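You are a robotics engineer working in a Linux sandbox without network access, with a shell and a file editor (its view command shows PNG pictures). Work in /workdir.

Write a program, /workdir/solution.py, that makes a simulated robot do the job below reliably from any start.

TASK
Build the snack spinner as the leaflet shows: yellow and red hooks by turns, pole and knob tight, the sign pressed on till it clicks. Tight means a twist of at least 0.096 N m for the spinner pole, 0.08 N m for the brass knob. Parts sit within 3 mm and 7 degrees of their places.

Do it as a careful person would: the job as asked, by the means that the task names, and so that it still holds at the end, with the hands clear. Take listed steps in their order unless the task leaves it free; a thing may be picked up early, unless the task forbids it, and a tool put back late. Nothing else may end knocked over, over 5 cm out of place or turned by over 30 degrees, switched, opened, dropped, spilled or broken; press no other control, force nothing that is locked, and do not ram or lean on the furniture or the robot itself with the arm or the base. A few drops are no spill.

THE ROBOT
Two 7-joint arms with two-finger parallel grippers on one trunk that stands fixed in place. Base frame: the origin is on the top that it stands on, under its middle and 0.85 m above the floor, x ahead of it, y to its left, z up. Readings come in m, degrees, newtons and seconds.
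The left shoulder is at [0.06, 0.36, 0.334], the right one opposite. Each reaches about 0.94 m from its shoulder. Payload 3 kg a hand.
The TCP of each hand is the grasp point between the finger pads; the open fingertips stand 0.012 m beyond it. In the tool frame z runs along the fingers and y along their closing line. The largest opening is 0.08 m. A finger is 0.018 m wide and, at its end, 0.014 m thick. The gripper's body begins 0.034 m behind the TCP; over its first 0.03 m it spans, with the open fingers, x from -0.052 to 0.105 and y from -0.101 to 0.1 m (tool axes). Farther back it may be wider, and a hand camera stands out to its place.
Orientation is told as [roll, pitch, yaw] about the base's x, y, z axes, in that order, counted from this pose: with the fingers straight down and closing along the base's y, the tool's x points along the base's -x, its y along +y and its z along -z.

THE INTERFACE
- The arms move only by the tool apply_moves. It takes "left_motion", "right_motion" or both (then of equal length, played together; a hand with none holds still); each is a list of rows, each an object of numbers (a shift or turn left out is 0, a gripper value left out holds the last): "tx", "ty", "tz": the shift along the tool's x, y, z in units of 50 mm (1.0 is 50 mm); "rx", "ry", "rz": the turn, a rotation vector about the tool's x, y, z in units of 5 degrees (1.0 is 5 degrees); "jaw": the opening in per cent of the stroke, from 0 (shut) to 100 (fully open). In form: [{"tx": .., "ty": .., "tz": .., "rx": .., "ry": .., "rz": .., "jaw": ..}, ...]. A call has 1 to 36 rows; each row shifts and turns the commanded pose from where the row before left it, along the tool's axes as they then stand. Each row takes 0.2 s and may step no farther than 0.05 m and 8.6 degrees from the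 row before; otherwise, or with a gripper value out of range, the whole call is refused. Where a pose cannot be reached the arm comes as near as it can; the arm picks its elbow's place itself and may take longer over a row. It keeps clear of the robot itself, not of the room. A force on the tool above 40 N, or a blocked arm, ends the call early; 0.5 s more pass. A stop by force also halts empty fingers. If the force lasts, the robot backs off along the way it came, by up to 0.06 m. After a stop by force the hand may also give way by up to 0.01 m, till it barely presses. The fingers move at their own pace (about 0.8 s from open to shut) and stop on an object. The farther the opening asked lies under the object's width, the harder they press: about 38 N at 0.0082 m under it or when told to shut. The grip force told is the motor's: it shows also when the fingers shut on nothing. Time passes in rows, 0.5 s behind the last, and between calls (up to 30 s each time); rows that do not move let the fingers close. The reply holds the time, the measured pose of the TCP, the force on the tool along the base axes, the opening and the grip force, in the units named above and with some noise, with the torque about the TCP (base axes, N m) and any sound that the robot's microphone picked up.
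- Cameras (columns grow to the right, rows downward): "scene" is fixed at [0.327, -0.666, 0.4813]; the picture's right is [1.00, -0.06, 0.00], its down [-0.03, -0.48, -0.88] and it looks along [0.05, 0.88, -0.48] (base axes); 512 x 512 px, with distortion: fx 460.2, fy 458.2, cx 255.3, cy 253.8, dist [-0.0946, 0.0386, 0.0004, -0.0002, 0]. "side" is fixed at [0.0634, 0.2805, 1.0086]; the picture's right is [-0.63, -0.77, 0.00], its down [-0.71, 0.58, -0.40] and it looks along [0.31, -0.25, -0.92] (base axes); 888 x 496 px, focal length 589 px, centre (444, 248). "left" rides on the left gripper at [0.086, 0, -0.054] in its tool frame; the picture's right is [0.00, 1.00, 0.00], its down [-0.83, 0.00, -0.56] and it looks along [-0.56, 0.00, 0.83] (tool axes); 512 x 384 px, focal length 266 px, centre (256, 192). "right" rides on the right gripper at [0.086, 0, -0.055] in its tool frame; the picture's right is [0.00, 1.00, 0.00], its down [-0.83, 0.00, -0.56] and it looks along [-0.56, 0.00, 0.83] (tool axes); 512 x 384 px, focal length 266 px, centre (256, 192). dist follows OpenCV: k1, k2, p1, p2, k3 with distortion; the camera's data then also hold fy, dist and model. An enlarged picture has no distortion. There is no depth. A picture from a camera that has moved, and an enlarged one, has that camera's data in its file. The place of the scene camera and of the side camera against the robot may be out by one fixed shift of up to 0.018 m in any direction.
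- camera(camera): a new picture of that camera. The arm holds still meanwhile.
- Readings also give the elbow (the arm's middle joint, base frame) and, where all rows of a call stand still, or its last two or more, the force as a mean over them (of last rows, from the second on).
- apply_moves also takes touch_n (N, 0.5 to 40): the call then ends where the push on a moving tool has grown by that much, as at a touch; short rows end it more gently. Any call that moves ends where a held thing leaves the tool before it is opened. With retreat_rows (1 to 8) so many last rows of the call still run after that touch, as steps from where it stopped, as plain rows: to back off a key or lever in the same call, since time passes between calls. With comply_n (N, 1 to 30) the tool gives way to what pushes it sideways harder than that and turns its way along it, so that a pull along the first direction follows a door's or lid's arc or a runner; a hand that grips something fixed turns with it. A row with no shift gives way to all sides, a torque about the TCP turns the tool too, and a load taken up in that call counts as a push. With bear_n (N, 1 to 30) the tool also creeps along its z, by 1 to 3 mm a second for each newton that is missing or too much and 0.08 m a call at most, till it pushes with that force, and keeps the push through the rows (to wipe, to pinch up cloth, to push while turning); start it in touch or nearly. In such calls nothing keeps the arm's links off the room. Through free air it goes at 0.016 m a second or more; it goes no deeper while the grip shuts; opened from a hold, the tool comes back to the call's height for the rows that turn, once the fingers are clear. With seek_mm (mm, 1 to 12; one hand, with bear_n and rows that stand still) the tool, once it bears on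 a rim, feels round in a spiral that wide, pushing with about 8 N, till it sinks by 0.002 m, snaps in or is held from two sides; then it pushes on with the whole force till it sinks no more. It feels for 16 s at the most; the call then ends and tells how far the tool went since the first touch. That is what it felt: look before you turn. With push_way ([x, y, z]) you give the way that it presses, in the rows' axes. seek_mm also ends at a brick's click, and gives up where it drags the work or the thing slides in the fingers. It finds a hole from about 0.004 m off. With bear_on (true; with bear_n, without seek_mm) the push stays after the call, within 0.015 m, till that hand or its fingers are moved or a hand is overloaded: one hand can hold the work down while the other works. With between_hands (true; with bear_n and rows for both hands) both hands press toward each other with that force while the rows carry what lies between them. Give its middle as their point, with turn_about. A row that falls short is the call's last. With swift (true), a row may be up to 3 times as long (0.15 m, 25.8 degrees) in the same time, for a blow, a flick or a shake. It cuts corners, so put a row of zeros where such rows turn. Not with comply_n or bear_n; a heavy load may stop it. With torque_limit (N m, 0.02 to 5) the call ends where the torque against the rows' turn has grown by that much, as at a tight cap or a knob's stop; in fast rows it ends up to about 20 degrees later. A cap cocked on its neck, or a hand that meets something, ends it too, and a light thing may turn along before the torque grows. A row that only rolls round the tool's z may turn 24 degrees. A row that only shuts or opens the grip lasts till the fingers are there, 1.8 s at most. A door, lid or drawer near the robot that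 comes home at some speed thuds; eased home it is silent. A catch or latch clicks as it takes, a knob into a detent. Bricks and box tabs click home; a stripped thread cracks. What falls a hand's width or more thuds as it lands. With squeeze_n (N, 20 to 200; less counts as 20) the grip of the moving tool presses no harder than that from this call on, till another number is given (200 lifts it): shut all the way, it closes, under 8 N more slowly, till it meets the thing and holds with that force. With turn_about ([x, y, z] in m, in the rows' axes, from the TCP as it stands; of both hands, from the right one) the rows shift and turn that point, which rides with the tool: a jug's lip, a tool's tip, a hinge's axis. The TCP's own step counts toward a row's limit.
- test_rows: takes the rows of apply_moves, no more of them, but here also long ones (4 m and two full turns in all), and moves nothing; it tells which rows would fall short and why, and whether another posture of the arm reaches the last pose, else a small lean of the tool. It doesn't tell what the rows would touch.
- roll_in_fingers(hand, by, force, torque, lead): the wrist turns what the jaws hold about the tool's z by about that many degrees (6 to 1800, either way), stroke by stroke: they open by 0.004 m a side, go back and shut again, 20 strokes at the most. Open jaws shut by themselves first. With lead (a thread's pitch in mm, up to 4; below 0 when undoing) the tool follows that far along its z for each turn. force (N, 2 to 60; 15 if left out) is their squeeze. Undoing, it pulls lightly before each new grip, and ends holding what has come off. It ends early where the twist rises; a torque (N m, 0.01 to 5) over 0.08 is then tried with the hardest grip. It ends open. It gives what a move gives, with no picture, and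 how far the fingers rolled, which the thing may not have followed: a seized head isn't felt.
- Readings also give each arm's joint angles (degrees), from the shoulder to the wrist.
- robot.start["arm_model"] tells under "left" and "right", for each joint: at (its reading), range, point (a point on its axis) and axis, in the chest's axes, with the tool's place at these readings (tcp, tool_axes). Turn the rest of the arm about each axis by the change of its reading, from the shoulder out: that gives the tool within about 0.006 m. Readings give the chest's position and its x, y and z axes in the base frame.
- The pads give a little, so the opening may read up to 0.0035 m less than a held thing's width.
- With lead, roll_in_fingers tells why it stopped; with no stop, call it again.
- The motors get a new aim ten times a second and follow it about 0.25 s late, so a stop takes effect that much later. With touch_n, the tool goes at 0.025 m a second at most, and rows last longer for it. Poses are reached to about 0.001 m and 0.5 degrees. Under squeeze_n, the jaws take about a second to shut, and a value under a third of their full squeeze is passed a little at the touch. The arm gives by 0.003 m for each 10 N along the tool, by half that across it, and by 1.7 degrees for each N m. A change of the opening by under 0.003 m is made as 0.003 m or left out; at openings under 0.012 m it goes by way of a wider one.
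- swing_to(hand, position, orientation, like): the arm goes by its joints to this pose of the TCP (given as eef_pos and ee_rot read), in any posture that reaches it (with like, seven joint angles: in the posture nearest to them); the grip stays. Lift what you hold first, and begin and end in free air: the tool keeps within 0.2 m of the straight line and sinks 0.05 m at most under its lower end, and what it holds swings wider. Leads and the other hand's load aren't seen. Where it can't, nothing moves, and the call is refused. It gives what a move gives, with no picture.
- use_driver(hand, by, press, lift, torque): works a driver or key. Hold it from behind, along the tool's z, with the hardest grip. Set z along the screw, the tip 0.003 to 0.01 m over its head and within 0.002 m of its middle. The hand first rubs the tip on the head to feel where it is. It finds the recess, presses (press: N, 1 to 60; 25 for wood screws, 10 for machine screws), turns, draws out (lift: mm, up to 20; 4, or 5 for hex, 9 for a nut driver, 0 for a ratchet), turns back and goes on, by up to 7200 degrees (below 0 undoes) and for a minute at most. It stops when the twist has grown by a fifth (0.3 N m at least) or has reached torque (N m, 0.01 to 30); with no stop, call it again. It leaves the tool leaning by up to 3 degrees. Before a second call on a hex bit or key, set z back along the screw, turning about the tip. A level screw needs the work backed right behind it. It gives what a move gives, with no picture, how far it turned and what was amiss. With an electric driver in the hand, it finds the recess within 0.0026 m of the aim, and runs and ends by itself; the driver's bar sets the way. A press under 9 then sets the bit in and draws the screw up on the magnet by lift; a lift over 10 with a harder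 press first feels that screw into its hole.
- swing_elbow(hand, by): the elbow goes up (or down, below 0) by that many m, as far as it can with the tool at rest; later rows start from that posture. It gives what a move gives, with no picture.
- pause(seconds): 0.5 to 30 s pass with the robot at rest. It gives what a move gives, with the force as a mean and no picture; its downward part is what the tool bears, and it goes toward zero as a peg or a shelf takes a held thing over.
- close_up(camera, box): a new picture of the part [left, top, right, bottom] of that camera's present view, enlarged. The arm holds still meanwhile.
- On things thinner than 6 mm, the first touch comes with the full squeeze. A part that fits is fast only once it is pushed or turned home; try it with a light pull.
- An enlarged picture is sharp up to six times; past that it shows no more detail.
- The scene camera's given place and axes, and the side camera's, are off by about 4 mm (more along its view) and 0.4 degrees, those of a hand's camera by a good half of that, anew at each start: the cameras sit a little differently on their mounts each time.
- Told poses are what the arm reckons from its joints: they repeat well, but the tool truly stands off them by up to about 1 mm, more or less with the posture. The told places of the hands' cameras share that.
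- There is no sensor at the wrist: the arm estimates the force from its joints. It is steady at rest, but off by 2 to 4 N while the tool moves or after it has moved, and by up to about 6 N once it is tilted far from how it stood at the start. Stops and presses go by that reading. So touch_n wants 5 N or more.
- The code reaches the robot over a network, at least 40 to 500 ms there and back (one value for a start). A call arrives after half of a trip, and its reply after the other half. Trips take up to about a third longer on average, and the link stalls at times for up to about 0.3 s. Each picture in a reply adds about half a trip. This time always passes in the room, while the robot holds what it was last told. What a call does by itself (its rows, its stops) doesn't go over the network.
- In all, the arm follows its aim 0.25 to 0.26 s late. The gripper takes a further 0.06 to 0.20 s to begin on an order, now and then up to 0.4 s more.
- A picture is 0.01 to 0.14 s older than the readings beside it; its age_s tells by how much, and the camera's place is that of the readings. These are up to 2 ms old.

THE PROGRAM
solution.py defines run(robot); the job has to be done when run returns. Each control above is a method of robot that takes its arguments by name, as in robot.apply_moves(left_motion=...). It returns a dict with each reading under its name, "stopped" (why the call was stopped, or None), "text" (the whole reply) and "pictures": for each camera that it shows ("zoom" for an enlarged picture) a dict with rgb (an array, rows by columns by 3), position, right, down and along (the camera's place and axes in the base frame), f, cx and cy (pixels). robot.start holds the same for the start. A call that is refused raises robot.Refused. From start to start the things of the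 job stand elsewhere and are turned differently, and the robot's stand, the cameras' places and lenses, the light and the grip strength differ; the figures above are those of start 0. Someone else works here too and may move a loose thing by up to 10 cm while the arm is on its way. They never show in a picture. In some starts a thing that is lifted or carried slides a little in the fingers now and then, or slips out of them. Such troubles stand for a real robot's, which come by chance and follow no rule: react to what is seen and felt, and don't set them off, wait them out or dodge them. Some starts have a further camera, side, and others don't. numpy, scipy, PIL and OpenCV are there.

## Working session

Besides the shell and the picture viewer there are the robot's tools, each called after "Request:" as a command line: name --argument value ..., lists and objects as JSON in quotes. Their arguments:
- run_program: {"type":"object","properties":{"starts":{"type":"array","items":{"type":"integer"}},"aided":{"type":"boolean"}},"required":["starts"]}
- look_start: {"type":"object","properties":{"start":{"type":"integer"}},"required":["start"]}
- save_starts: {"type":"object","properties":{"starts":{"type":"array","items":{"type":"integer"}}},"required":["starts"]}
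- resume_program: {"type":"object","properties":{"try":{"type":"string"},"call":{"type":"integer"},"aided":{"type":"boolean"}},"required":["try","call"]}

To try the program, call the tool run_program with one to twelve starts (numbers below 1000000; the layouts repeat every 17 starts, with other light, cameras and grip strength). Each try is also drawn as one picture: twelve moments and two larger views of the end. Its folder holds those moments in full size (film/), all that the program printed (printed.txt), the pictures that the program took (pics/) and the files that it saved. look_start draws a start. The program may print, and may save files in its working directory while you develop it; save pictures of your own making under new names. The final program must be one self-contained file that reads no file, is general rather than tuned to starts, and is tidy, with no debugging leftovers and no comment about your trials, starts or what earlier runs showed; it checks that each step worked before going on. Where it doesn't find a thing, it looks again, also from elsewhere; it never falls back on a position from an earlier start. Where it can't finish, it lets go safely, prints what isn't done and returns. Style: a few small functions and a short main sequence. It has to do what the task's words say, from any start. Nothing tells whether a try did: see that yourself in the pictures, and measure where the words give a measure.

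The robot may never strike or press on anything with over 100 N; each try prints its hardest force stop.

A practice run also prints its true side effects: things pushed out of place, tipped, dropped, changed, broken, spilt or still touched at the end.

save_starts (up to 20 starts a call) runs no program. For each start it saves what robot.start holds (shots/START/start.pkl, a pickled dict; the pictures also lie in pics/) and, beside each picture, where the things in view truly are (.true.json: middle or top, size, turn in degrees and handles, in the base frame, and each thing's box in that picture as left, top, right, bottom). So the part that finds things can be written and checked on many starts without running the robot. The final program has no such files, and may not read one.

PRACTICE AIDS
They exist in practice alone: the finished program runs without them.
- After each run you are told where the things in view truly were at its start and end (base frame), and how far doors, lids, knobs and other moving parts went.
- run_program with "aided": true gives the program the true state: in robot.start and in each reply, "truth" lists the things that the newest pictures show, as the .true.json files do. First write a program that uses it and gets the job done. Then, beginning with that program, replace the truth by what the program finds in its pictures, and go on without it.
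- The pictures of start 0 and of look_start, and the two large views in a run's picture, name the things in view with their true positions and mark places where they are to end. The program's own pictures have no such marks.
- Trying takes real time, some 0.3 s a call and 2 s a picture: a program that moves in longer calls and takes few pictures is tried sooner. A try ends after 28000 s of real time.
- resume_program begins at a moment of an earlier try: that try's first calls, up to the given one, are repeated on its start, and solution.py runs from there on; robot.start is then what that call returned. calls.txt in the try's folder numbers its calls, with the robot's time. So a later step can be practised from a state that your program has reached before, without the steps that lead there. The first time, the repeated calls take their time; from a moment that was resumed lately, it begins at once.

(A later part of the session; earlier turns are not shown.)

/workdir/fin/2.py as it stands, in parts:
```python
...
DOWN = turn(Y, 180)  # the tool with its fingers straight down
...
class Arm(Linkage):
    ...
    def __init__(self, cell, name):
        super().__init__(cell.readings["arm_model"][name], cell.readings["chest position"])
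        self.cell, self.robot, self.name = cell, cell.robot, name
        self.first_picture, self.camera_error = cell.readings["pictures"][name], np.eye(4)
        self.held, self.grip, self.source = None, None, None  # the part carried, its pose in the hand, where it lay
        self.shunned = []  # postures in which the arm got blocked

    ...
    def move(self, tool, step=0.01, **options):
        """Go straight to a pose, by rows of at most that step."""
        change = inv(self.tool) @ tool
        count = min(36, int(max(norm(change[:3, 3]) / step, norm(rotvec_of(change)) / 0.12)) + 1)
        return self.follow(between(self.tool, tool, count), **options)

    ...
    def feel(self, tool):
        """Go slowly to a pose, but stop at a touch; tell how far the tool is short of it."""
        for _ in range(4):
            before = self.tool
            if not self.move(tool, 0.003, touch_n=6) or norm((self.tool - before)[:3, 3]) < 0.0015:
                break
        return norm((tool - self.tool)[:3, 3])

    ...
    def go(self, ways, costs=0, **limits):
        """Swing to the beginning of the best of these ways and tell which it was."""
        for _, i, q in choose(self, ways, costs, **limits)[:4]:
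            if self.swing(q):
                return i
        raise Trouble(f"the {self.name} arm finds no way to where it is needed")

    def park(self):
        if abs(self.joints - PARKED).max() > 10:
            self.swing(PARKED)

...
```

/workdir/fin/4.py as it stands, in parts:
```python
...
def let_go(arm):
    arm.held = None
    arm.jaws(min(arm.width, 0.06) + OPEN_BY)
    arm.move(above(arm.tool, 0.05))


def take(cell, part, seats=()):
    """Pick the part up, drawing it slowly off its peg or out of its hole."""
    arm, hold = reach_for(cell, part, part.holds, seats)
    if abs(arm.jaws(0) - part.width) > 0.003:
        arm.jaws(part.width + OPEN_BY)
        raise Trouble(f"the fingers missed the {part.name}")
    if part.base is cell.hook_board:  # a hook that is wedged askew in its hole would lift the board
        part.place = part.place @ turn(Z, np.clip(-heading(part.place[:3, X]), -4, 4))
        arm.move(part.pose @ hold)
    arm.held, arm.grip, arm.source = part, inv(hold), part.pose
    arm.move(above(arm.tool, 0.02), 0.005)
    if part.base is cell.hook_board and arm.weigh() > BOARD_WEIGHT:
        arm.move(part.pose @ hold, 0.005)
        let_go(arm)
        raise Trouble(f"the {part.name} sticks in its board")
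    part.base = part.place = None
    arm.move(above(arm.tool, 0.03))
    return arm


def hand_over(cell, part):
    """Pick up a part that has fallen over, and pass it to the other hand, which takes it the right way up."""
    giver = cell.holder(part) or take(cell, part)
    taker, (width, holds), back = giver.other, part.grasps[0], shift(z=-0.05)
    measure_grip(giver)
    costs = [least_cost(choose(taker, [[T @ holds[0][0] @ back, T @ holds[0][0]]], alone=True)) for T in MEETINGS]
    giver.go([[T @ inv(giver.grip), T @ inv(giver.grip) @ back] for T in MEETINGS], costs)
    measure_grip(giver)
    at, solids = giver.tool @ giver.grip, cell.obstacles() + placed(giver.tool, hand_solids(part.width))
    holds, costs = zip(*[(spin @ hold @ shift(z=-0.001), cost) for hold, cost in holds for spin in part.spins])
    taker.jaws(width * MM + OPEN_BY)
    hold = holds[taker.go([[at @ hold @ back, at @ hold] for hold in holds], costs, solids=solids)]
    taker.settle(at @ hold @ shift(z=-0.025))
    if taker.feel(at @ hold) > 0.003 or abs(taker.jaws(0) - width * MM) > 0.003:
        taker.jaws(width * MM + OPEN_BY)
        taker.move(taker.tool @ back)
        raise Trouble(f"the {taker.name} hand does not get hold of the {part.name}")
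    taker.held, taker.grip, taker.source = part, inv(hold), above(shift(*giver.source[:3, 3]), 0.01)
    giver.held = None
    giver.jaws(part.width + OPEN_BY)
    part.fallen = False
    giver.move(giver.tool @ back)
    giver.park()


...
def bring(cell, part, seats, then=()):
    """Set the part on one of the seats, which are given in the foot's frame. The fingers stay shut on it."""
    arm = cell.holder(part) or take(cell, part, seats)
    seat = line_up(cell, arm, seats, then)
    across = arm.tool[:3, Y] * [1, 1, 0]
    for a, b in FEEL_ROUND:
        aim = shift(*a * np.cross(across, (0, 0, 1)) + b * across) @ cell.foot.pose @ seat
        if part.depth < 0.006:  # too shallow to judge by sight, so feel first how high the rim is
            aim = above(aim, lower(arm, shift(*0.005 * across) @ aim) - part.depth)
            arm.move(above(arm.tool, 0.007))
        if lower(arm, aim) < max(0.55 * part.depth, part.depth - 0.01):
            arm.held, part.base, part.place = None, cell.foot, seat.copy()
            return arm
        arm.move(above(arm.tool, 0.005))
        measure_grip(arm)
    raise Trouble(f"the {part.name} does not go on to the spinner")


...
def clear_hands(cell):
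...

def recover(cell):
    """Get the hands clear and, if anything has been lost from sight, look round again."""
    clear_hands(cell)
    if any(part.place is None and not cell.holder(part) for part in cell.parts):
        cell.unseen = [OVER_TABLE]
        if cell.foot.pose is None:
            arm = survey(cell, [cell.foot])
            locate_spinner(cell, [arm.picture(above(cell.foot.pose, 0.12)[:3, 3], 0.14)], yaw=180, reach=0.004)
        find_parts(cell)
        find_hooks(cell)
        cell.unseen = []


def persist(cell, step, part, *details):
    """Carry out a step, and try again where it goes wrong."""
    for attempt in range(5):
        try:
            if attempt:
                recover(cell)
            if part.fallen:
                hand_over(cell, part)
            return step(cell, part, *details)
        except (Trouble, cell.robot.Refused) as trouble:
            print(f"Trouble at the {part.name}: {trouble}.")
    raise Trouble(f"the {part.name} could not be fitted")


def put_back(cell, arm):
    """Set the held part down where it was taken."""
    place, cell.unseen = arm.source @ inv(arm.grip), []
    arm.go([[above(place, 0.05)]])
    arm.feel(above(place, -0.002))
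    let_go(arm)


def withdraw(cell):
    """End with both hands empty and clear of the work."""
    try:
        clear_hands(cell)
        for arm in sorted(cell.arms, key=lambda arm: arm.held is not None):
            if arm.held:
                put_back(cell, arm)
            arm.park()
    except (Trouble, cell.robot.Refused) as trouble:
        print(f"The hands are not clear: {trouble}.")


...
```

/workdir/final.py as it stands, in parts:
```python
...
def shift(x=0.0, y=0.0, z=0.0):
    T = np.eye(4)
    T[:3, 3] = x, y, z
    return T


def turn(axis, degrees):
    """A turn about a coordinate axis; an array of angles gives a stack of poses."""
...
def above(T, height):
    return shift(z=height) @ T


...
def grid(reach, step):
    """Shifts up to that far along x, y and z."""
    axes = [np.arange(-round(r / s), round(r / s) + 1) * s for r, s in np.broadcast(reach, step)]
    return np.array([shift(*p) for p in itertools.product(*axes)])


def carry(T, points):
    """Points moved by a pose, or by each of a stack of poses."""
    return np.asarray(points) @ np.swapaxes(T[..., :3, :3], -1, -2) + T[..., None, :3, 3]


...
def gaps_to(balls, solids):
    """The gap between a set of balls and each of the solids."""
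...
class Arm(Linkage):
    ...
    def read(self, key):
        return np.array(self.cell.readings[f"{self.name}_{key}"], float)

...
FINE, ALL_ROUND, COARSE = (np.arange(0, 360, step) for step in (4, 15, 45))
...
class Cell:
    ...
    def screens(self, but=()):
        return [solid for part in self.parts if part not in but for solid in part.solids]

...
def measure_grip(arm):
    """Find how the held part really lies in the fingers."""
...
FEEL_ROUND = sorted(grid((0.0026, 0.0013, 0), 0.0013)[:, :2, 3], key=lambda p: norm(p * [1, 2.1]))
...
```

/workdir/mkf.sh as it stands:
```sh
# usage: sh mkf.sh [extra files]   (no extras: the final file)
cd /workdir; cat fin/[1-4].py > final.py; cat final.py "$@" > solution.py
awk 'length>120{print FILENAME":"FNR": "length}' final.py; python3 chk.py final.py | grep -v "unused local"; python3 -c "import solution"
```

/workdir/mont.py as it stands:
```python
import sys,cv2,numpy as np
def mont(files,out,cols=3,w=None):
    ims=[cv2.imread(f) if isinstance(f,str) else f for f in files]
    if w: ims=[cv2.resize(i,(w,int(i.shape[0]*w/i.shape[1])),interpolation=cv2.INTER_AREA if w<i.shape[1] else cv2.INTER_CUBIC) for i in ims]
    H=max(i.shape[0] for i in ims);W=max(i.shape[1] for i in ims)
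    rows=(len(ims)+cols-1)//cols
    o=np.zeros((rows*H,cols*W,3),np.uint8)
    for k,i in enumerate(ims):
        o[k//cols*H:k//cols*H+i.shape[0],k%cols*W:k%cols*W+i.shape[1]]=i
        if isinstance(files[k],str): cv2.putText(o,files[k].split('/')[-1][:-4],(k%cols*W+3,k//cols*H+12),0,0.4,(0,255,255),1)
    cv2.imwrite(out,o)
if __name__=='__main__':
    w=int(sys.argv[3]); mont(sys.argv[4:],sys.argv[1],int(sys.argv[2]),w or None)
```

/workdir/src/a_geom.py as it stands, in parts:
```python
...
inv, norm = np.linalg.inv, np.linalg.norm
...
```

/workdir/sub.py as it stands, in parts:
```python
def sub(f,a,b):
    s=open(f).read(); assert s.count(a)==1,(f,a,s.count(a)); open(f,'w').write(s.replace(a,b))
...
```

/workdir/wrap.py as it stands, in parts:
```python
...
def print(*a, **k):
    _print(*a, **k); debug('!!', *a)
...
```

View /tmp/m.jpg

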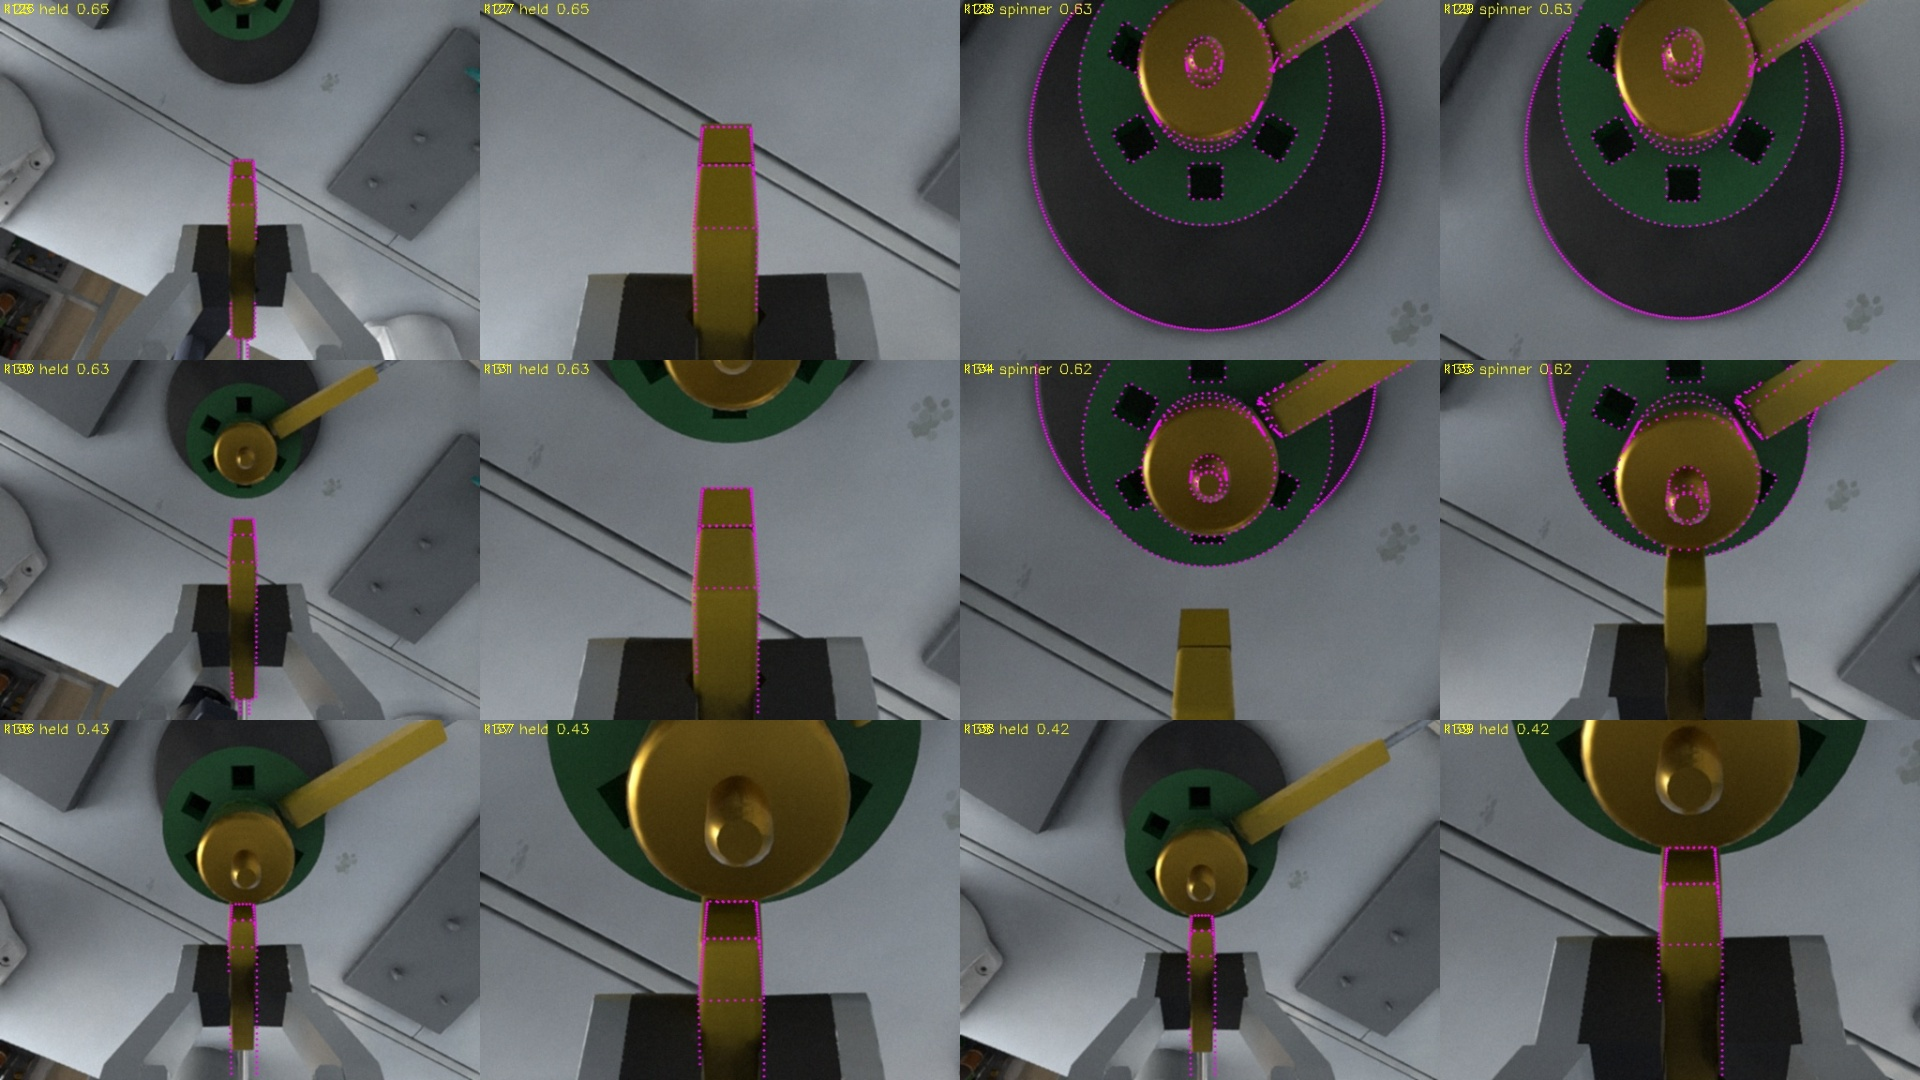

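```bash
cd /workdir && awk '/checkpoint 8/{p=1} /checkpoint 9/{p=0} p' runs/071_start113/log.txt | cut -c1-150 | head -90
```

```text
== checkpoint 8 red hook t 1335.3
grip red hook left [ 10.   2. -17. 162. -51.  18. -56.] t 1354.5
  locate red hook [0.52] [412.12 405.62  21.14] [-0.22  0.25  0.14] [-0.  -0.2  0.7] k171
  locate red hook [0.57] [412.11 405.62  21.18] [-0.03 -0.01  0.17] [-0.  -0.   0.1] k172
  weigh 1.1
  held red hook 0.67 [-0.25  0.08 -0.57] [-0.2 -0.2  0.2] k174
  locate spinner [0.5] [282.61 116.07  -0.27] [ 0.28  0.56 -0.3 ] [ 0.1 -0.  -0.7] k176
  held red hook 0.72 [-1.89  0.08  1.21] [-0.   1.7 -0.1] k178
  locate spinner [0.54] [282.35 116.21  -0.12] [0.08 0.29 0.14] [ 0.1 -0.1  0.1] k180
  down 15.8 left t=1424 [291.3  81.  234.9] F [0.1 0.7 5.8] w 6.8 g 30.3 | None
  held red hook 0.34 [0.09 0.3  0.31] [-0.1 -0.1  0.2] k184
  down 15.6 left t=1432 [290.4  81.6 235. ] F [0.4 1.5 3.3] w 6.8 g 30.0 | None
  held red hook 0.45 [-6.62 -0.03 -2.79] [-0.1 -3.1 -0.3] k186
  down 18.9 left t=1440 [289.2  87.9 238.6] F [  3.3 -10.7   4.2] w 6.8 g 29.7 | None
  held red hook 0.44 [-0.13 -0.04 -0.38] [-0.  -0.2 -0.2] k188
  down 23.3 left t=1446 [288.3  90.8 242.3] F [  1.7 -11.    3.3] w 6.8 g 30.0 | None
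  held red hook 0.44 [ 0.08 -0.2   0.17] [ 0.1  0.5 -0.2] k190
  down 23.8 left t=1454 [290.3  86.4 243.1] F [ 2.1 -8.9  2. ] w 6.8 g 29.6 | None
  held red hook 0.43 [-0.1   0.2  -0.25] [-0.2 -0.3  0.2] k192
  down 28.9 left t=1460 [287.4  88.4 248.2] F [ 4.6 -8.9  1.5] w 6.8 g 30.1 | None
  held red hook 0.47 [-0.1   0.02 -0.25] [ 0.  -0.2 -0.1] k194
  down 31.4 left t=1468 [290.1  90.5 250. ] F [ 0.4 -9.   1.5] w 6.8 g 29.7 | None
  held red hook 0.47 [-0.02 -0.09 -0.06] [ 0.1 -0.  -0.2] k196
  down 34.8 left t=1475 [286.6  90.7 253.9] F [ 5.7 -6.4  1.7] w 6.8 g 29.5 | None
  held red hook 0.4 [-0.05  0.2  -0.15] [-0.2 -0.1  0.1] k198
  down 35.0 left t=1484 [289.9  92.1 254.1] F [ 5.1 -7.4  1.1] w 6.8 g 30.0 | None
  held red hook 0.39 [ 0.08 -0.11  0.23] [ 0.1  0.1 -0.2] k200
  down 36.3 left t=1492 [287.3  87.9 255.6] F [ 4.9 -6.9  0.9] w 6.8 g 29.7 | None
  held red hook 0.5 [ 0.34  0.03 -2.21] [-0.1 12.4 -0.1] k202
  down 41.1 left t=1500 [291.9  85.7 255.8] F [ 2.5 -6.7  0.4] w 6.8 g 29.9 | None
  held red hook 0.51 [ 0.04 -0.29  0.1 ] [ 0.2  0.1 -0.2] k204
  down 44.8 left t=1507 [287.4  88.3 259.6] F [ 5.3 -6.7 -0.8] w 6.8 g 30.8 | None
  held red hook 0.52 [ 0.04 -0.08  0.09] [-0.   0.   0.1] k206
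  down 46.7 left t=1514 [290.6  88.5 261.4] F [ 0.3 -7.3 -0.5] w 6.8 g 29.9 | None
  held red hook 0.53 [-0.03  0.07 -0.04] [-0.1 -0.3 -0. ] k208
  down 19.8 left t=1539 [289.4  83.  235.8] F [0.1 0.8 0.1] w 6.8 g 29.5 | None
  held red hook 0.4 [ 0.16 -0.11  0.45] [0.  0.  0.1] k210
  down 20.9 left t=1549 [292.2  84.  236. ] F [0.4 0.1 3.1] w 6.8 g 29.9 | None
  held red hook 0.39 [0.13 0.12 0.34] [-0.1  0.1  0.4] k212
!! Trouble at the red hook: the red hook does not go on to the spinner.
  held red hook 0.51 [-0.28  0.08 -0.74] [ 0.  -0.3 -0. ] k214
  locate spinner [0.55] [281.48 117.29  -0.02] [0.82 1.11 0.1 ] [-0.   0.  -1.2] k216
  held red hook 0.54 [0.1  0.08 0.28] [-0.   0.2 -0.1] k218
  locate spinner [0.52] [281.67 117.19  -0.24] [-0.04 -0.2  -0.22] [-0.  0. -0.] k220
  down 22.1 left t=1594 [288.4  89.2 239.2] F [  3.3 -13.2  13.6] w 6.8 g 30.1 | None
  held red hook 0.35 [-0.09 -0.2  -0.26] [ 0.1 -0.  -0.2] k224
  down 16.9 left t=1606 [288.2  89.9 233. ] F [  4.  -11.1   9.4] w 6.8 g 29.9 | None
  held red hook 0.24 [-0.   -0.04 -0.01] [-0.   0.   0.4] k226
  down 15.4 left t=1615 [288.6  88.4 231.9] F [ 2.2 -9.6  4.1] w 6.8 g 29.4 | None
  held red hook 0.27 [0.06 0.07 0.21] [-0.1 -0.1  0. ] k228
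  down 17.5 left t=1621 [287.8  91.2 234.6] F [ 4.3 -8.1 -0.9] w 6.8 g 30.5 | None
  held red hook 0.26 [0.05 0.01 0.15] [-0.  0. -0.] k230
  down 19.4 left t=1628 [288.9  86.5 236.2] F [ 0.8 -5.8 -0.9] w 6.8 g 29.8 | None
  held red hook 0.42 [-0.2  -0.34 -0.52] [ 0.2 -0.3 -0.4] k232
  down 25.9 left t=1634 [287.4  89.  242.1] F [ 4.3 -7.1  1.9] w 6.8 g 29.6 | None
  held red hook 0.37 [0.06 0.27 0.15] [-0.2  0.1  0.4] k234
  down 27.6 left t=1642 [289.9  90.7 244. ] F [ 0.5 -8.1  2.1] w 6.8 g 30.4 | None
  held red hook 0.41 [-0.1  -0.08 -0.26] [ 0.  -0.1 -0.2] k236
  down 30.6 left t=1649 [286.   90.3 246.6] F [ 4.5 -7.   1.6] w 6.8 g 29.7 | None
  held red hook 0.42 [0.02 0.01 0.07] [-0.  -0.1  0.2] k238
  down 33.2 left t=1656 [289.6  90.4 249.2] F [-0.3 -7.7  2. ] w 6.8 g 30.1 | None
  held red hook 0.48 [-0.01 -0.07 -0.03] [ 0.1 -0.  -0.3] k240
  down 36.1 left t=1663 [287.2  87.6 252.3] F [ 4.2 -6.4  1.5] w 6.8 g 30.1 | None
  held red hook 0.49 [0.03 0.13 0.09] [-0.1  0.   0.3] k242
  down 38.4 left t=1670 [290.6  88.3 254.6] F [ 0.1 -7.5  0.4] w 6.8 g 30.8 | None
  held red hook 0.48 [ 0.1  -0.03  0.28] [ 0.1  0.1 -0.2] k244
  down 41.8 left t=1677 [285.4  91.6 258.8] F [ 6.2 -7.   2.4] w 6.8 g 30.0 | None
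  held red hook 0.47 [-0.18  0.22 -0.45] [-0.1 -0.4  0.2] k246
  down 45.0 left t=1684 [289.7  93.3 261. ] F [-0.6 -7.7  2.9] w 6.8 g 29.6 | None
  held red hook 0.49 [ 0.01 -0.14  0.02] [ 0.1  0.  -0.5] k248
  down 26.6 left t=1704 [287.9  85.7 242.5] F [ 3.5 -4.9  1.6] w 6.8 g 30.1 | None
  held red hook 0.4 [0.01 0.23 0.03] [-0.1  0.1  0.4] k250
  down 26.7 left t=1715 [290.1  86.7 242.7] F [ 5.9 -7.5  2.1] w 6.8 g 30.0 | None
  held red hook 0.4 [ 0.01 -0.04  0.03] [ 0.  -0.  -0.1] k252
!! Trouble at the red hook: the red hook does not go on to the spinner.
  held red hook 0.7 [ 5.64 -0.27  6.05] [ 0.3 -7.9 -0.2] k254
  locate spinner [0.6] [281.96 117.64  -0.14] [ 0.51 -0.15  0.1 ] [-0.   0.  -2.6] k256
  held red hook 0.69 [-0.02  0.01 -0.12] [ 0.1 -0.1  0.4] k258
  locate spinner [0.59] [282.11 117.52  -0.11] [-0.06 -0.19  0.03] [-0.  0.  0.] k260
  down -0.3 left t=1777 [288.8  81.9 220.2] F [2.  1.2 4.9] w 6.8 g 29.7 | None
  locate spinner [0.58] [282.22 117.71   0.02] [ 0.22 -0.04  0.13] [-0.   0.  -0.8] k264
  locate red hook [0.58] [285.52  98.55 200.68] [-0.04  0.02 -1.38] [0.  0.1 0.4] k266
```

```bash
cd /workdir && cat > /tmp/st.py <<'E'
import glob,re,collections,sys
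C=collections.defaultdict(list)
for f in sorted(glob.glob('runs/06[89]_*/log.txt')+glob.glob('runs/07*_*/log.txt')):
    t=open(f).read()
    for blk in t.split('== checkpoint ')[1:]:
        name=re.match(r'(\d+) (.*?) t ',blk); n=name.group(2).split()[-1]
        d=[float(x) for x in re.findall(r'down (-?[\d.]+)',blk)]
        arm=re.findall(r'down -?[\d.]+ (\w+)',blk)
        if not d: continue
        C[n,arm[0]].append(len(d))
        if len(d)>(2 if n!='knob' else 2): print(f.split('/')[1],name.group(1),n,arm[0],d[:8])
for k,v in C.items(): print(k,sorted(collections.Counter(v).items()))
E
python3 /tmp/st.py | head -60; python3 -c "
from final import *
print(np.array(FEEL_ROUND)*1000)"
```

```text
068_start102 3 knob right [4.6, 4.4, 4.2, 5.4, 4.4, 0.1]
071_start113 8 hook left [15.8, 15.6, 18.9, 23.3, 23.8, 28.9, 31.4, 34.8]
071_start115 3 knob right [3.7, 4.7, 3.8, 4.3, 3.9, 5.2, 3.8, 5.0]
071_start117 3 knob right [4.3, 4.7, 4.5, 4.8, 4.5, 0.3]
071_start132 3 knob left [5.0, 4.1, 4.9, 5.0, 5.5, 4.8, 5.8, 5.0]
071_start132 5 hook left [15.4, 22.4, 24.8, 29.5, 25.6, 29.2, 31.0, 30.1]
('pole', 'right') [(1, 22)]
('ring', 'right') [(1, 17)]
('hub', 'right') [(1, 23)]
('knob', 'left') [(2, 11), (12, 1)]
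('hook', 'left') [(1, 109), (2, 2), (15, 1), (31, 1)]
('hook', 'right') [(1, 13), (2, 2)]
('sign', 'right') [(1, 19)]
('ring', 'left') [(1, 8)]
('knob', 'right') [(2, 10), (6, 2), (14, 1)]
('pole', 'left') [(1, 4)]
('hub', 'left') [(1, 2)]
('sign', 'left') [(1, 2)]
[[ 0.   0. ]
 [-1.3  0. ]
 [ 1.3  0. ]
 [-2.6  0. ]
 [ 2.6  0. ]
 [ 0.  -1.3]
 [ 0.   1.3]
 [-1.3 -1.3]
 [-1.3  1.3]
 [ 1.3 -1.3]
 [ 1.3  1.3]
 [-2.6 -1.3]
 [-2.6  1.3]
 [ 2.6 -1.3]
 [ 2.6  1.3]]
```

```bash
cd /workdir/runs/071_start113 && python3 ../../mont.py /tmp/m.jpg 4 480 k174.jpg k175.jpg k178.jpg k179.jpg k186.jpg k187.jpg k214.jpg k215.jpg k218.jpg k219.jpg k254.jpg k255.jpg
```

```text
(no output)
```

View /tmp/m.jpg

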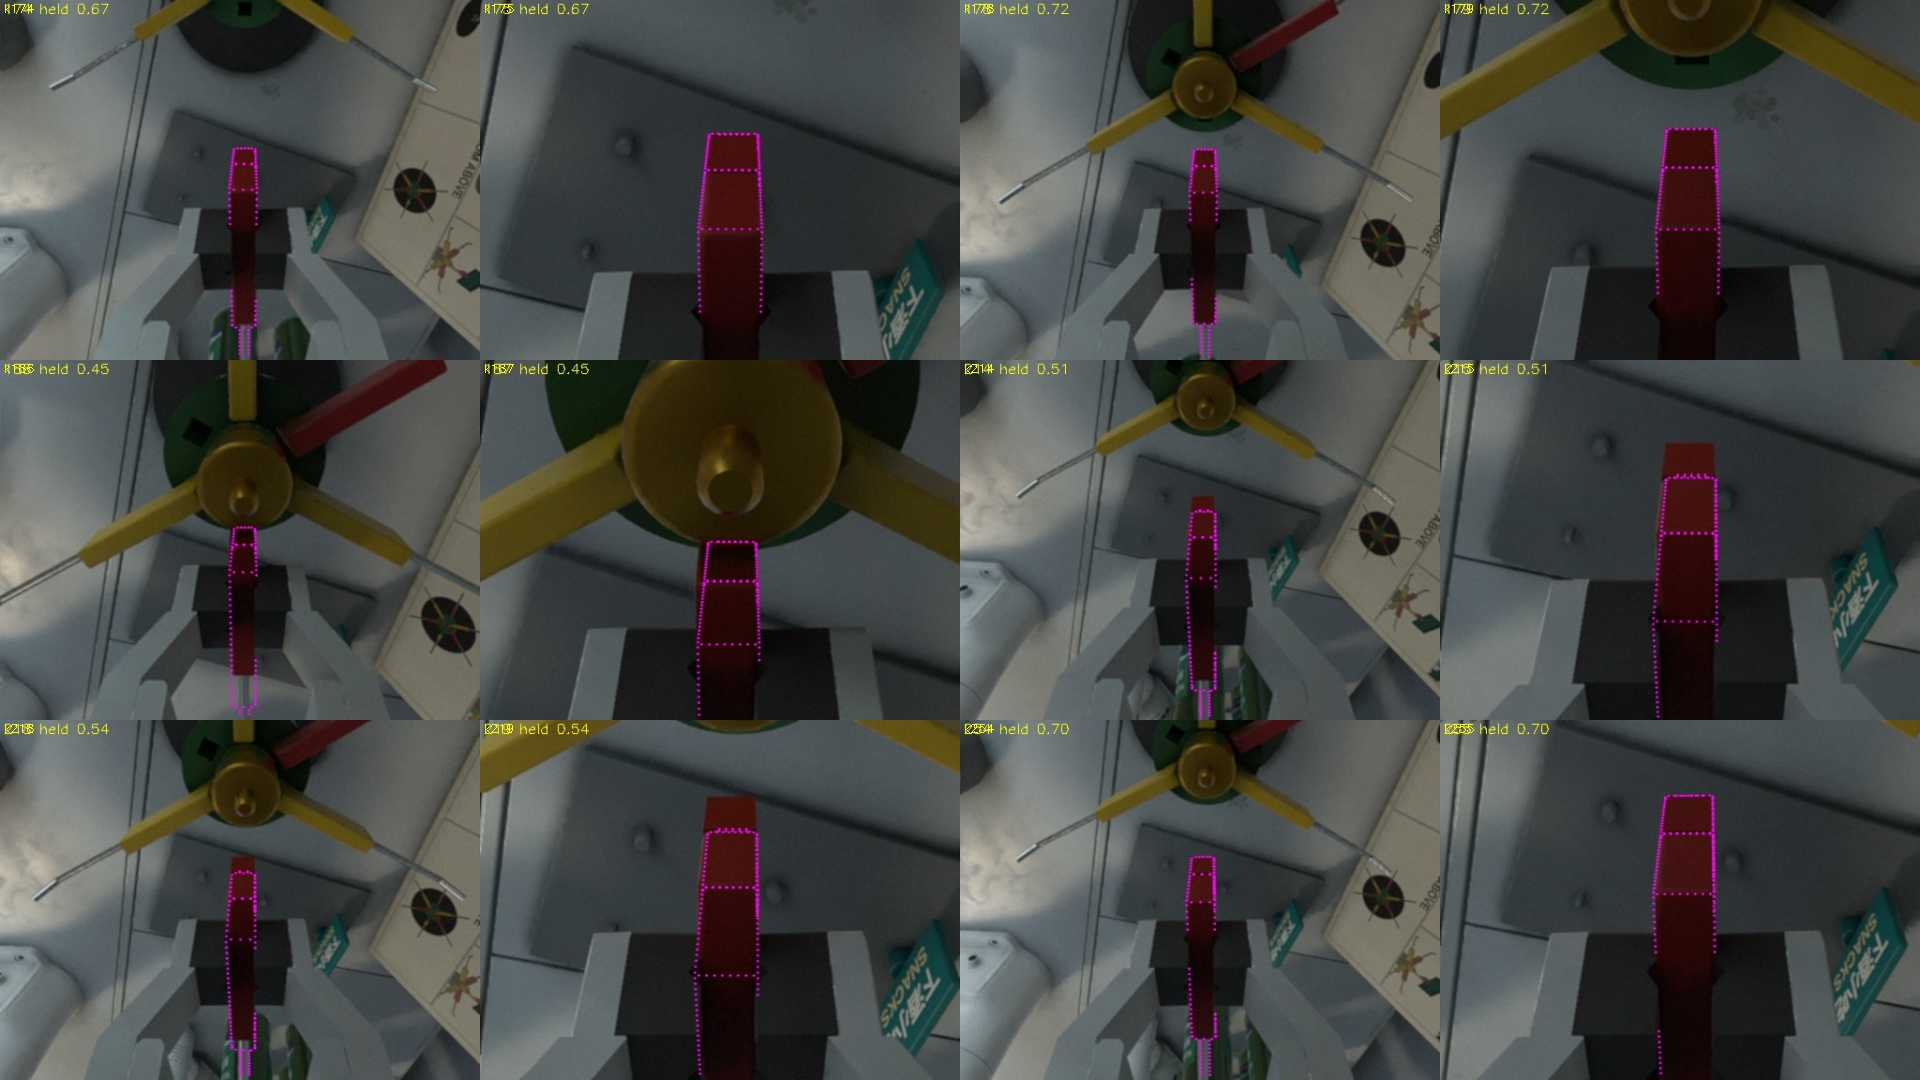

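```bash
cd /workdir && for s in 115 132 117; do echo "--- $s"; awk '/checkpoint 3/{p=1} /checkpoint 4/{p=0} p' runs/071_start$s/log.txt | cut -c1-130 | head -34; done
```

```text
--- 115
== checkpoint 3 brass knob t 450.0
grip brass knob right [ 24.   6.  46. 162. -19.  45.  -1.] t 465.1
  locate brass knob [0.64] [ 154.89 -146.78   13.27] [-0.38 -0.55  0.76] [-0.5  0.7  0. ] k64
  locate brass knob [0.66] [ 154.85 -146.87   13.96] [-0.69  0.04 -0.11] [ 0.1 -0.1 -0. ] k65
  held brass knob 0.54 [ 0.01 -0.12 -0.35] [0. 0. 0.] k67
  locate spinner [0.58] [352.8  151.36   0.08] [-0.02 -0.11  0.08] [ 0.  -0.   0.1] k69
  held brass knob 0.57 [-0.07  0.15 -0.17] [-0.   0.1 -0. ] k71
  locate spinner [0.63] [352.75 151.95   0.06] [-0.05  0.59 -0.02] [ 0.1 -0.  -0.6] k73
  down 3.7 right t=507 [354.9 145.5 232.5] F [1.4 2.2 1. ] w 25.1 g 41.9 | None
  down 4.7 right t=515 [357.5 150.4 232. ] F [2.6 0.3 0.7] w 25.1 g 41.9 | None
  held brass knob 0.56 [0.01 0.08 0.14] [-0.  -0.1 -0. ] k77
  down 3.8 right t=523 [356.5 145.2 232.7] F [1.5 1.7 0.9] w 25.1 g 42.7 | None
  down 4.3 right t=532 [358.4 150.  231.9] F [ 0.1 -0.3  1.5] w 25.1 g 42.0 | None
  held brass knob 0.54 [-0.09 -0.06 -0.16] [0.  0.1 0. ] k79
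  down 3.9 right t=540 [353.3 146.7 232.6] F [ 3.9  1.8 -0.4] w 25.1 g 41.9 | None
  down 5.2 right t=548 [356.1 151.  232.5] F [3.1 1.  1. ] w 25.1 g 42.6 | None
  held brass knob 0.55 [ 0.1  -0.21 -0.06] [ 0.1 -0.1  0. ] k81
  down 3.8 right t=557 [357.  145.  232.6] F [2.7 1.6 1.8] w 25.1 g 42.2 | None
  down 5.0 right t=565 [359.5 149.1 232.5] F [2.9 4.1 1.6] w 25.1 g 41.9 | None
  held brass knob 0.58 [-0.02  0.05  0.12] [-0. -0. -0.] k83
  down 3.8 right t=574 [352.7 148.  232.5] F [2.4 0.  2.2] w 25.1 g 41.9 | None
  down 4.9 right t=581 [355.  151.2 232.3] F [2.8 1.3 0.8] w 25.1 g 42.0 | None
  held brass knob 0.56 [ 0.03 -0.06 -0.15] [ 0. -0.  0.] k85
  down 3.9 right t=590 [355.7 147.1 232.7] F [ 2.2  0.5 -0.3] w 25.1 g 41.9 | None
  down 4.9 right t=597 [357.8 151.5 232.5] F [1.1 1.3 1.3] w 25.1 g 41.8 | None
  held brass knob 0.56 [-0.2  -0.04 -0.38] [ 0.   0.  -0.2] k87
  down 4.1 right t=606 [354.1 144.9 232.5] F [1.7 0.8 0.1] w 25.1 g 41.9 | None
  down 0.3 right t=617 [357.  149.4 227.7] F [5.2 3.3 0.4] w 25.1 g 42.1 | None
grip brass knob right [  1.  22.  64. 113. -23.  59. -73.] t 626.8
  locate brass knob [0.41] [353.39 152.42 210.04] [-0.37  0.07 -0.03] [-0.  0.  0.] k89
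  locate brass knob [0.43] [353.15 152.29 210.12] [0.14 0.23 0.08] [ 0.1 -0.  -0. ] k90
  locate spinner [0.59] [352.69 152.32  -0.08] [-0.06  0.37 -0.15] [ 0.  -0.1 -6.8] k92
  locate brass knob [0.44] [353.28 152.08 204.  ] [ 0.59 -0.74  0.08] [0.1 0.1 0. ] k94
  twists [0.13 0.12 0.19 0.37]
--- 132
== checkpoint 3 brass knob t 640.5
grip brass knob left [ 61.  21.  12. 146. -25.  -2.   6.] t 665.2
  locate brass knob [0.52] [ 154.48 -146.85   13.8 ] [ 7.17  1.68 -0.29] [0.9 0.1 0. ] k64
grip brass knob left [ 61.  22.  12. 145. -25.  -3.   5.] t 671.1
  locate brass knob [0.52] [ 154.64 -146.89   13.8 ] [-0.17 -0.16  0.17] [-0.  0. -0.] k65
  locate brass knob [0.47] [ 154.51 -147.09   13.61] [0.04 0.13 0.  ] [ 0.2  0.1 -0. ] k66
  held brass knob 0.46 [ 0.15 -0.6  -0.31] [ 0.2  0.2 -0. ] k68
  locate spinner [0.68] [352.67 151.49   0.35] [-1.15  0.83  0.13] [ 0.  -0.   0.3] k70
  held brass knob 0.54 [-0.18 -0.53 -0.37] [0.2 0.1 0.1] k72
  locate spinner [0.71] [352.69 151.75   0.17] [ 0.03  0.26 -0.18] [ 0.  -0.   0.2] k74
  down 5.0 left t=724 [361.  148.8 232.2] F [ 1.1 -3.2  0.6] w 25.3 g 30.3 | None
  down 4.1 left t=734 [356.2 147.3 232.8] F [ 1.  -1.7 -1.9] w 25.3 g 30.1 | None
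  held brass knob 0.51 [0.2  0.37 0.15] [-0.1  1.1  0.6] k78
  down 4.9 left t=744 [360.2 149.5 232.2] F [-0.9 -0.6 -0.3] w 25.3 g 30.1 | None
  down 5.0 left t=754 [355.2 147.8 232.2] F [ 0.2 -0.4 -0.4] w 25.3 g 30.0 | None
  held brass knob 0.53 [ 0.31 -0.21 -0.45] [ 0.1  0.2 -0. ] k80
  down 5.5 left t=764 [360.9 146.8 233.1] F [ 1.3  0.5 -0.9] w 25.3 g 29.8 | None
  down 4.8 left t=775 [356.1 145.8 231.9] F [ 1.2 -3.  -0.5] w 25.3 g 30.0 | None
  held brass knob 0.53 [0.38 0.04 0.5 ] [-0.1  0.  -0.4] k82
  down 5.8 left t=786 [359.8 150.1 232.4] F [ 1.8 -1.9  0.1] w 25.3 g 30.0 | None
  down 5.0 left t=796 [354.6 149.3 233. ] F [ 0.5 -0.2  0.3] w 25.3 g 29.8 | None
  held brass knob 0.52 [-0.22  0.05 -0.31] [ 0.  -0.6  0.3] k84
  down 5.5 left t=808 [361.4 145.4 232.3] F [ 1.4  0.2 -0.5] w 25.3 g 29.6 | None
  down 4.8 left t=817 [356.7 143.9 233. ] F [ 2.1 -1.2 -0.9] w 25.3 g 30.1 | None
  held brass knob 0.55 [-0.09  0.01  0.09] [-0.  -0.1  0. ] k86
  down 5.3 left t=829 [359.8 147.2 232.2] F [-0.9 -0.3 -0.3] w 25.3 g 30.2 | None
  down 0.4 left t=843 [355.3 146.2 227.6] F [ 1.8  0.  -3.8] w 25.3 g 30.1 | None
grip brass knob right [ -3.  26.  70. 113. -29.  61. -26.] t 866.9
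  locate brass knob [0.4] [353.79 150.73 210.18] [-1.22 -0.03  0.01] [-0. -0. -0.] k88
  locate brass knob [0.42] [353.87 150.58 210.14] [-0.17 -0.04 -0.04] [-0. -0.  0.] k89
  locate spinner [0.78] [353.15 150.6   -0.26] [ 0.45 -1.16 -0.43] [-0.  -0.1 17.3] k91
  locate brass knob [0.45] [353.73 150.49 204.15] [ 0.02 -0.32  0.42] [-0.1  0.2 -0. ] k93
  twists [0.31 0.38 0.5  0.24]
--- 117
== checkpoint 3 brass knob t 490.2
grip brass knob right [ 40.  12.  30. 152.   3.  33.  23.] t 501.8
  locate brass knob [0.7] [147.81 -24.07  13.66] [-0.05  0.72 -0.66] [ 0.2 -1.  -0. ] k64
  locate brass knob [0.69] [147.76 -24.01  13.54] [-0.45  0.08 -0.2 ] [-0.2 -0.  -0. ] k65
  held brass knob 0.56 [ 0.11  0.06 -0.36] [-0.1  0.1  0.8] k67
  locate spinner [0.58] [300.83 130.71  -0.01] [-0.04  0.99 -0.74] [ 0.  0. 11.] k69
  held brass knob 0.55 [0.   0.09 0.16] [-0.   0.2  0.1] k71
  locate spinner [0.47] [301.47 130.69   0.18] [ 0.63 -0.14  0.19] [ 0.  -0.  -3.6] k73
  down 4.3 right t=547 [306.8 125.2 232.2] F [-2.   1.4  2.4] w 25.4 g 35.2 | None
  down 4.7 right t=555 [307.3 130.  231.8] F [-3.2  0.5  2.1] w 25.4 g 34.5 | None
  held brass knob 0.39 [-0.02 -0.14 -0.28] [ 0.1 -0.4 -0.5] k77
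  down 4.5 right t=563 [307.8 124.8 232.2] F [-2.8  0.1  1.5] w 25.4 g 34.9 | None
  down 4.8 right t=571 [308.3 129.7 231.9] F [-2.1  1.9  2.1] w 25.4 g 35.2 | None
  held brass knob 0.46 [-0.03 -0.05 -0.04] [ 0.1 -0.3 -0.6] k79
  down 4.5 right t=579 [304.9 124.8 231.9] F [-0.8  1.8  1.4] w 25.4 g 35.3 | None
  down 0.3 right t=589 [306.6 129.3 227.5] F [-2.2  0.9  2.1] w 25.4 g 34.8 | None
grip brass knob right [  15.    5.   50.  123.   -5.   53. -105.] t 598.4
  locate brass knob [0.44] [301.79 129.69 210.16] [-0.04  0.92 -0.03] [-0.  0.  0.] k81
  locate brass knob [0.42] [301.86 130.06 210.1 ] [-0.03 -0.38 -0.06] [0.  0.1 0. ] k82
  locate spinner [0.8] [301.42 130.57   0.07] [-0.07 -0.12 -0.11] [-0.  -0.   6.3] k84
  locate brass knob [0.46] [301.75 130.1  203.96] [-0.02 -0.42 -0.11] [ 0.  -0.2  0. ] k86
  twists [0.39 0.23 0.27 0.46]
```

```bash
cd /workdir && cat > /tmp/st.py <<'E'
import glob,re,collections,sys,numpy as np
n=0
for f in sorted(glob.glob('runs/06[0-9]_*/log.txt')+glob.glob('runs/07*_*/log.txt')):
    L=open(f).read().split('\n')
    for i,l in enumerate(L):
        m=re.match(r'\s*held (.*?) ([\d.]+) \[(.*?)\] \[(.*?)\]',l)
        if not m or 'down' in L[i-1]: continue
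        n+=1
        t=np.array(m.group(3).split(),float); r=np.array(m.group(4).split(),float)
        if np.linalg.norm(t)>2.2 or np.linalg.norm(r)>3:
            nxt=next((x.split()[1] for x in L[i:i+9] if x.strip().startswith('down')),'')
            print(f.split('/')[1][:3],f.split('/')[1][9:],m.group(1),m.group(2),t,r,nxt)
print(n)
E
python3 /tmp/st.py | head -70
```

```text
068 102 yellow hook 0.67 [-1.85 -0.25  3.97] [ 0.1  4.1 -0.1] 0.0
068 102 yellow hook 0.68 [ 0.94 -0.03  0.56] [0.1 3.3 0. ] 2.4
068 102 red hook 0.72 [-1.99  0.3   3.34] [-0.1  4.8  0.3] 0.6
068 103 yellow hook 0.76 [-3.71 -0.02  2.38] [0.1 2.9 0. ] -0.5
069 106 yellow hook 0.57 [2.72 0.1  1.43] [-0.  -2.2  0. ] 15.3
069 106 red hook 0.75 [-1.08 -0.14  2.32] [-0.   3.2 -0.1] 0.6
069 112 yellow hook 0.73 [-0.59 -0.03  5.04] [ 0.   4.7 -0.1] -1.1
069 112 yellow hook 0.72 [-2.43 -0.07  3.7 ] [ 0.   2.7 -0.1] -1.0
071 113 brass knob 0.5 [ 2.49  0.02 -0.92] [-0.  -4.3  0.3] 6.5
071 113 yellow hook 0.49 [2.84 0.08 4.77] [-0.  -5.3  0.1] 15.0
071 113 yellow hook 0.69 [-1.48  0.09  1.84] [-0.2  2.6 -0.2] -1.3
071 113 red hook 0.72 [-1.89  0.08  1.21] [-0.   1.7 -0.1] 15.8
071 113 red hook 0.7 [ 5.64 -0.27  6.05] [ 0.3 -7.9 -0.2] -0.3
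071 114 yellow hook 0.65 [-1.83 -0.14 -1.34] [ 0.2  1.  -0.1] 0.4
071 116 brass knob 0.54 [ 2.14 -0.24 -0.98] [ 0.   1.1 -0.3] 5.8
071 117 yellow hook 0.61 [6.51 0.04 6.14] [ 0.  -5.2 -0.1] -0.3
071 118 red hook 0.71 [-2.24  0.4   2.93] [-0.   3.3  0.6] -1.3
071 120 sign 0.6 [-2.43  0.27  1.62] [-0.3  1.2  0. ] -0.3
071 132 yellow hook 0.56 [ 1.31 -0.03  2.8 ] [-0.  -1.6  0.3] 14.6
071 137 brass knob 0.54 [ 2.16 -0.28  0.77] [ 0.1  1.3 -0.1] 3.8
071 137 yellow hook 0.63 [-1.52 -0.39  2.96] [ 0.2  3.1 -0.2] -0.0
071 137 red hook 0.64 [-1.98 -0.65  2.25] [ 0.2  3.  -1.3] -0.4
507
```

```bash
cd /workdir && cat sub.py && python3 - <<'E'
from sub import *
f='fin/4.py'
sub(f,"""        arm.move(above(arm.tool, 0.005))
        measure_grip(arm)
""","""        arm.move(above(arm.tool, 0.005))
""")
sub(f,"arm.held, arm.grip, arm.source = part, inv(hold), part.pose","arm.held, arm.grip = part, inv(hold)")
sub(f,"""    taker.held, taker.grip, taker.source = part, inv(hold), above(shift(*giver.source[:3, 3]), 0.01)
    giver.held = None
""","""    giver.held, taker.held, taker.grip = None, part, inv(hold)
""")
sub('fin/2.py',"self.held, self.grip, self.source = None, None, None  # the part carried, its pose in the hand, where it lay","self.held, self.grip = None, None  # the part carried and its pose in the hand")
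sub(f,'''def put_back(cell, arm):
    """Set the held part down where it was taken."""
    place, cell.unseen = arm.source @ inv(arm.grip), []
    arm.go([[above(place, 0.05)]])
    arm.feel(above(place, -0.002))
    let_go(arm)


''','')
sub(f,'''def hand_over(cell, part):''','''def set_down(cell, arm):
    """Set the held part down on an open spot of the table."""
    part, spots = arm.held, shift(0.3, 0.05) @ grid((0.1, 0.25, 0), 0.05)
    room = gaps_to(spots[:, None, :, 3] * [1, 1, 0, 0], cell.room + cell.screens()).min(1)
    level = 0.002 - min(carry(DOWN @ arm.grip, part.shape.points)[:, Z].min(), -0.012)
    places = [spot @ shift(z=level) @ turn(Z, yaw) @ DOWN for spot in spots[np.argsort(-room)[:6]] for yaw in COARSE]
    place = places[arm.go([[above(T, 0.05), above(T, 0.02)] for T in places], np.linspace(0, 2, len(places)))]
    arm.feel(place)
    part.dropped = True
    let_go(arm)


def hand_over(cell, part):''')
sub(f,'''def recover(cell):
    """Get the hands clear and, if anything has been lost from sight, look round again."""
    clear_hands(cell)
    if any''','''def empty_hands(cell):
    cell.unseen = []
    for arm in sorted(cell.arms, key=lambda arm: arm.held is not None):
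        if arm.held:
            set_down(cell, arm)
        arm.park()


def recover(cell, afresh):
    """Get the hands clear, to begin afresh also empty, and look round again for whatever has been lost from sight."""
    clear_hands(cell)
    if afresh:
        empty_hands(cell)
    if any''')
sub(f,'''    for attempt in range(5):
        try:
            if attempt:
                recover(cell)''','''    for attempt in range(6):
        try:
            if attempt:
                recover(cell, afresh=attempt == 3)''')
sub(f,'''        for arm in sorted(cell.arms, key=lambda arm: arm.held is not None):
            if arm.held:
                put_back(cell, arm)
            arm.park()
    except''','''        empty_hands(cell)
    except''')
E
sh mkf.sh wrap.py; cat e14.py; cat e13.py | head -50
```

```text
def sub(f,a,b):
    s=open(f).read(); assert s.count(a)==1,(f,a,s.count(a)); open(f,'w').write(s.replace(a,b))
def between(f,a,b,new):
    s=open(f).read(); i=s.index(a); j=s.index(b,i); open(f,'w').write(s[:i]+new+s[j:])
[(18, 'take'), (19, 'scan'), (20, 'fit'), (20, 'line_up'), (21, '__init__'), (21, 'postures'), (22, 'hand_over'), (25, 'route')]

@wrap
def _grip_options(old, cell, part, holds, seats=(), then=(), leeway=OPEN_BY):
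    if len(seats) and part in (cell.ring, cell.knob, cell.hub):
        if leeway == OPEN_BY: return []
        holds = [h for k, h in enumerate(holds) if k % 3 != 1]
    r = old(cell, part, holds, seats, then, leeway)
    if r: debug('options', part.name, float(r[0][0]), inv(r[0][2])[:3, 3] * 1000, np.degrees(np.arcsin(r[0][2][2, 0])))
    return r
@wrap
def _hang(old, *a): raise SystemExit
_run = run
def run(robot):
    try: _run(robot)
    except SystemExit: pass


def drop(cell, part, where, tilt=0):
    """test only: take the part, carry it there and let it fall"""
    arm = cell.holder(part) or take(cell, part)
    arm.go([[shift(*where) @ turn(Z, yaw) @ turn(Y, tilt) @ inv(arm.grip)] for yaw in COARSE])
    debug("DROP", part.name, (arm.tool @ arm.grip)[:3, 3] * 1000)
    arm.robot.apply_moves(**{arm.name + "_motion": [{"jaw": 100}, {}, {}]})
    debug("  truth", [(t["name"], t["centre"], t.get("yaw"), t.get("tilt")) for t in arm.robot.camera(camera="scene").get("truth", []) if part.name.split()[-1] in t["name"]])
    try:
        arm.jaws(0)
    except Trouble as t:
        print(t)

def run(robot):
    cell, _ = load_state(robot, '/workdir/runs/064_start70/ck0.pkl')
    cell.readings.update(robot.start)
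    for k, (part, where, tilt) in enumerate(TESTS(cell)):
        try:
            drop(cell, part, where, tilt)
            clear_hands(cell)
            survey(cell, [part])
            save_state(cell, k)
            if part.fallen:
                hand_over(cell, part)
                arm = cell.holder(part)
                measure_grip(arm)
                put_back(cell, arm)
        except Trouble as trouble:
            print("FAILED", part.name, trouble)
            for arm in cell.arms:
                let_go(arm)

def TESTS(c):
    return [(c.hooks[2], (0.42, 0.05, 0.15), 0), (c.sign, (0.25, 0.0, 0.12), 20), (c.hub, (0.45, -0.02, 0.1), 70), (c.pole, (0.3, 0.0, 0.1), 25)]
```

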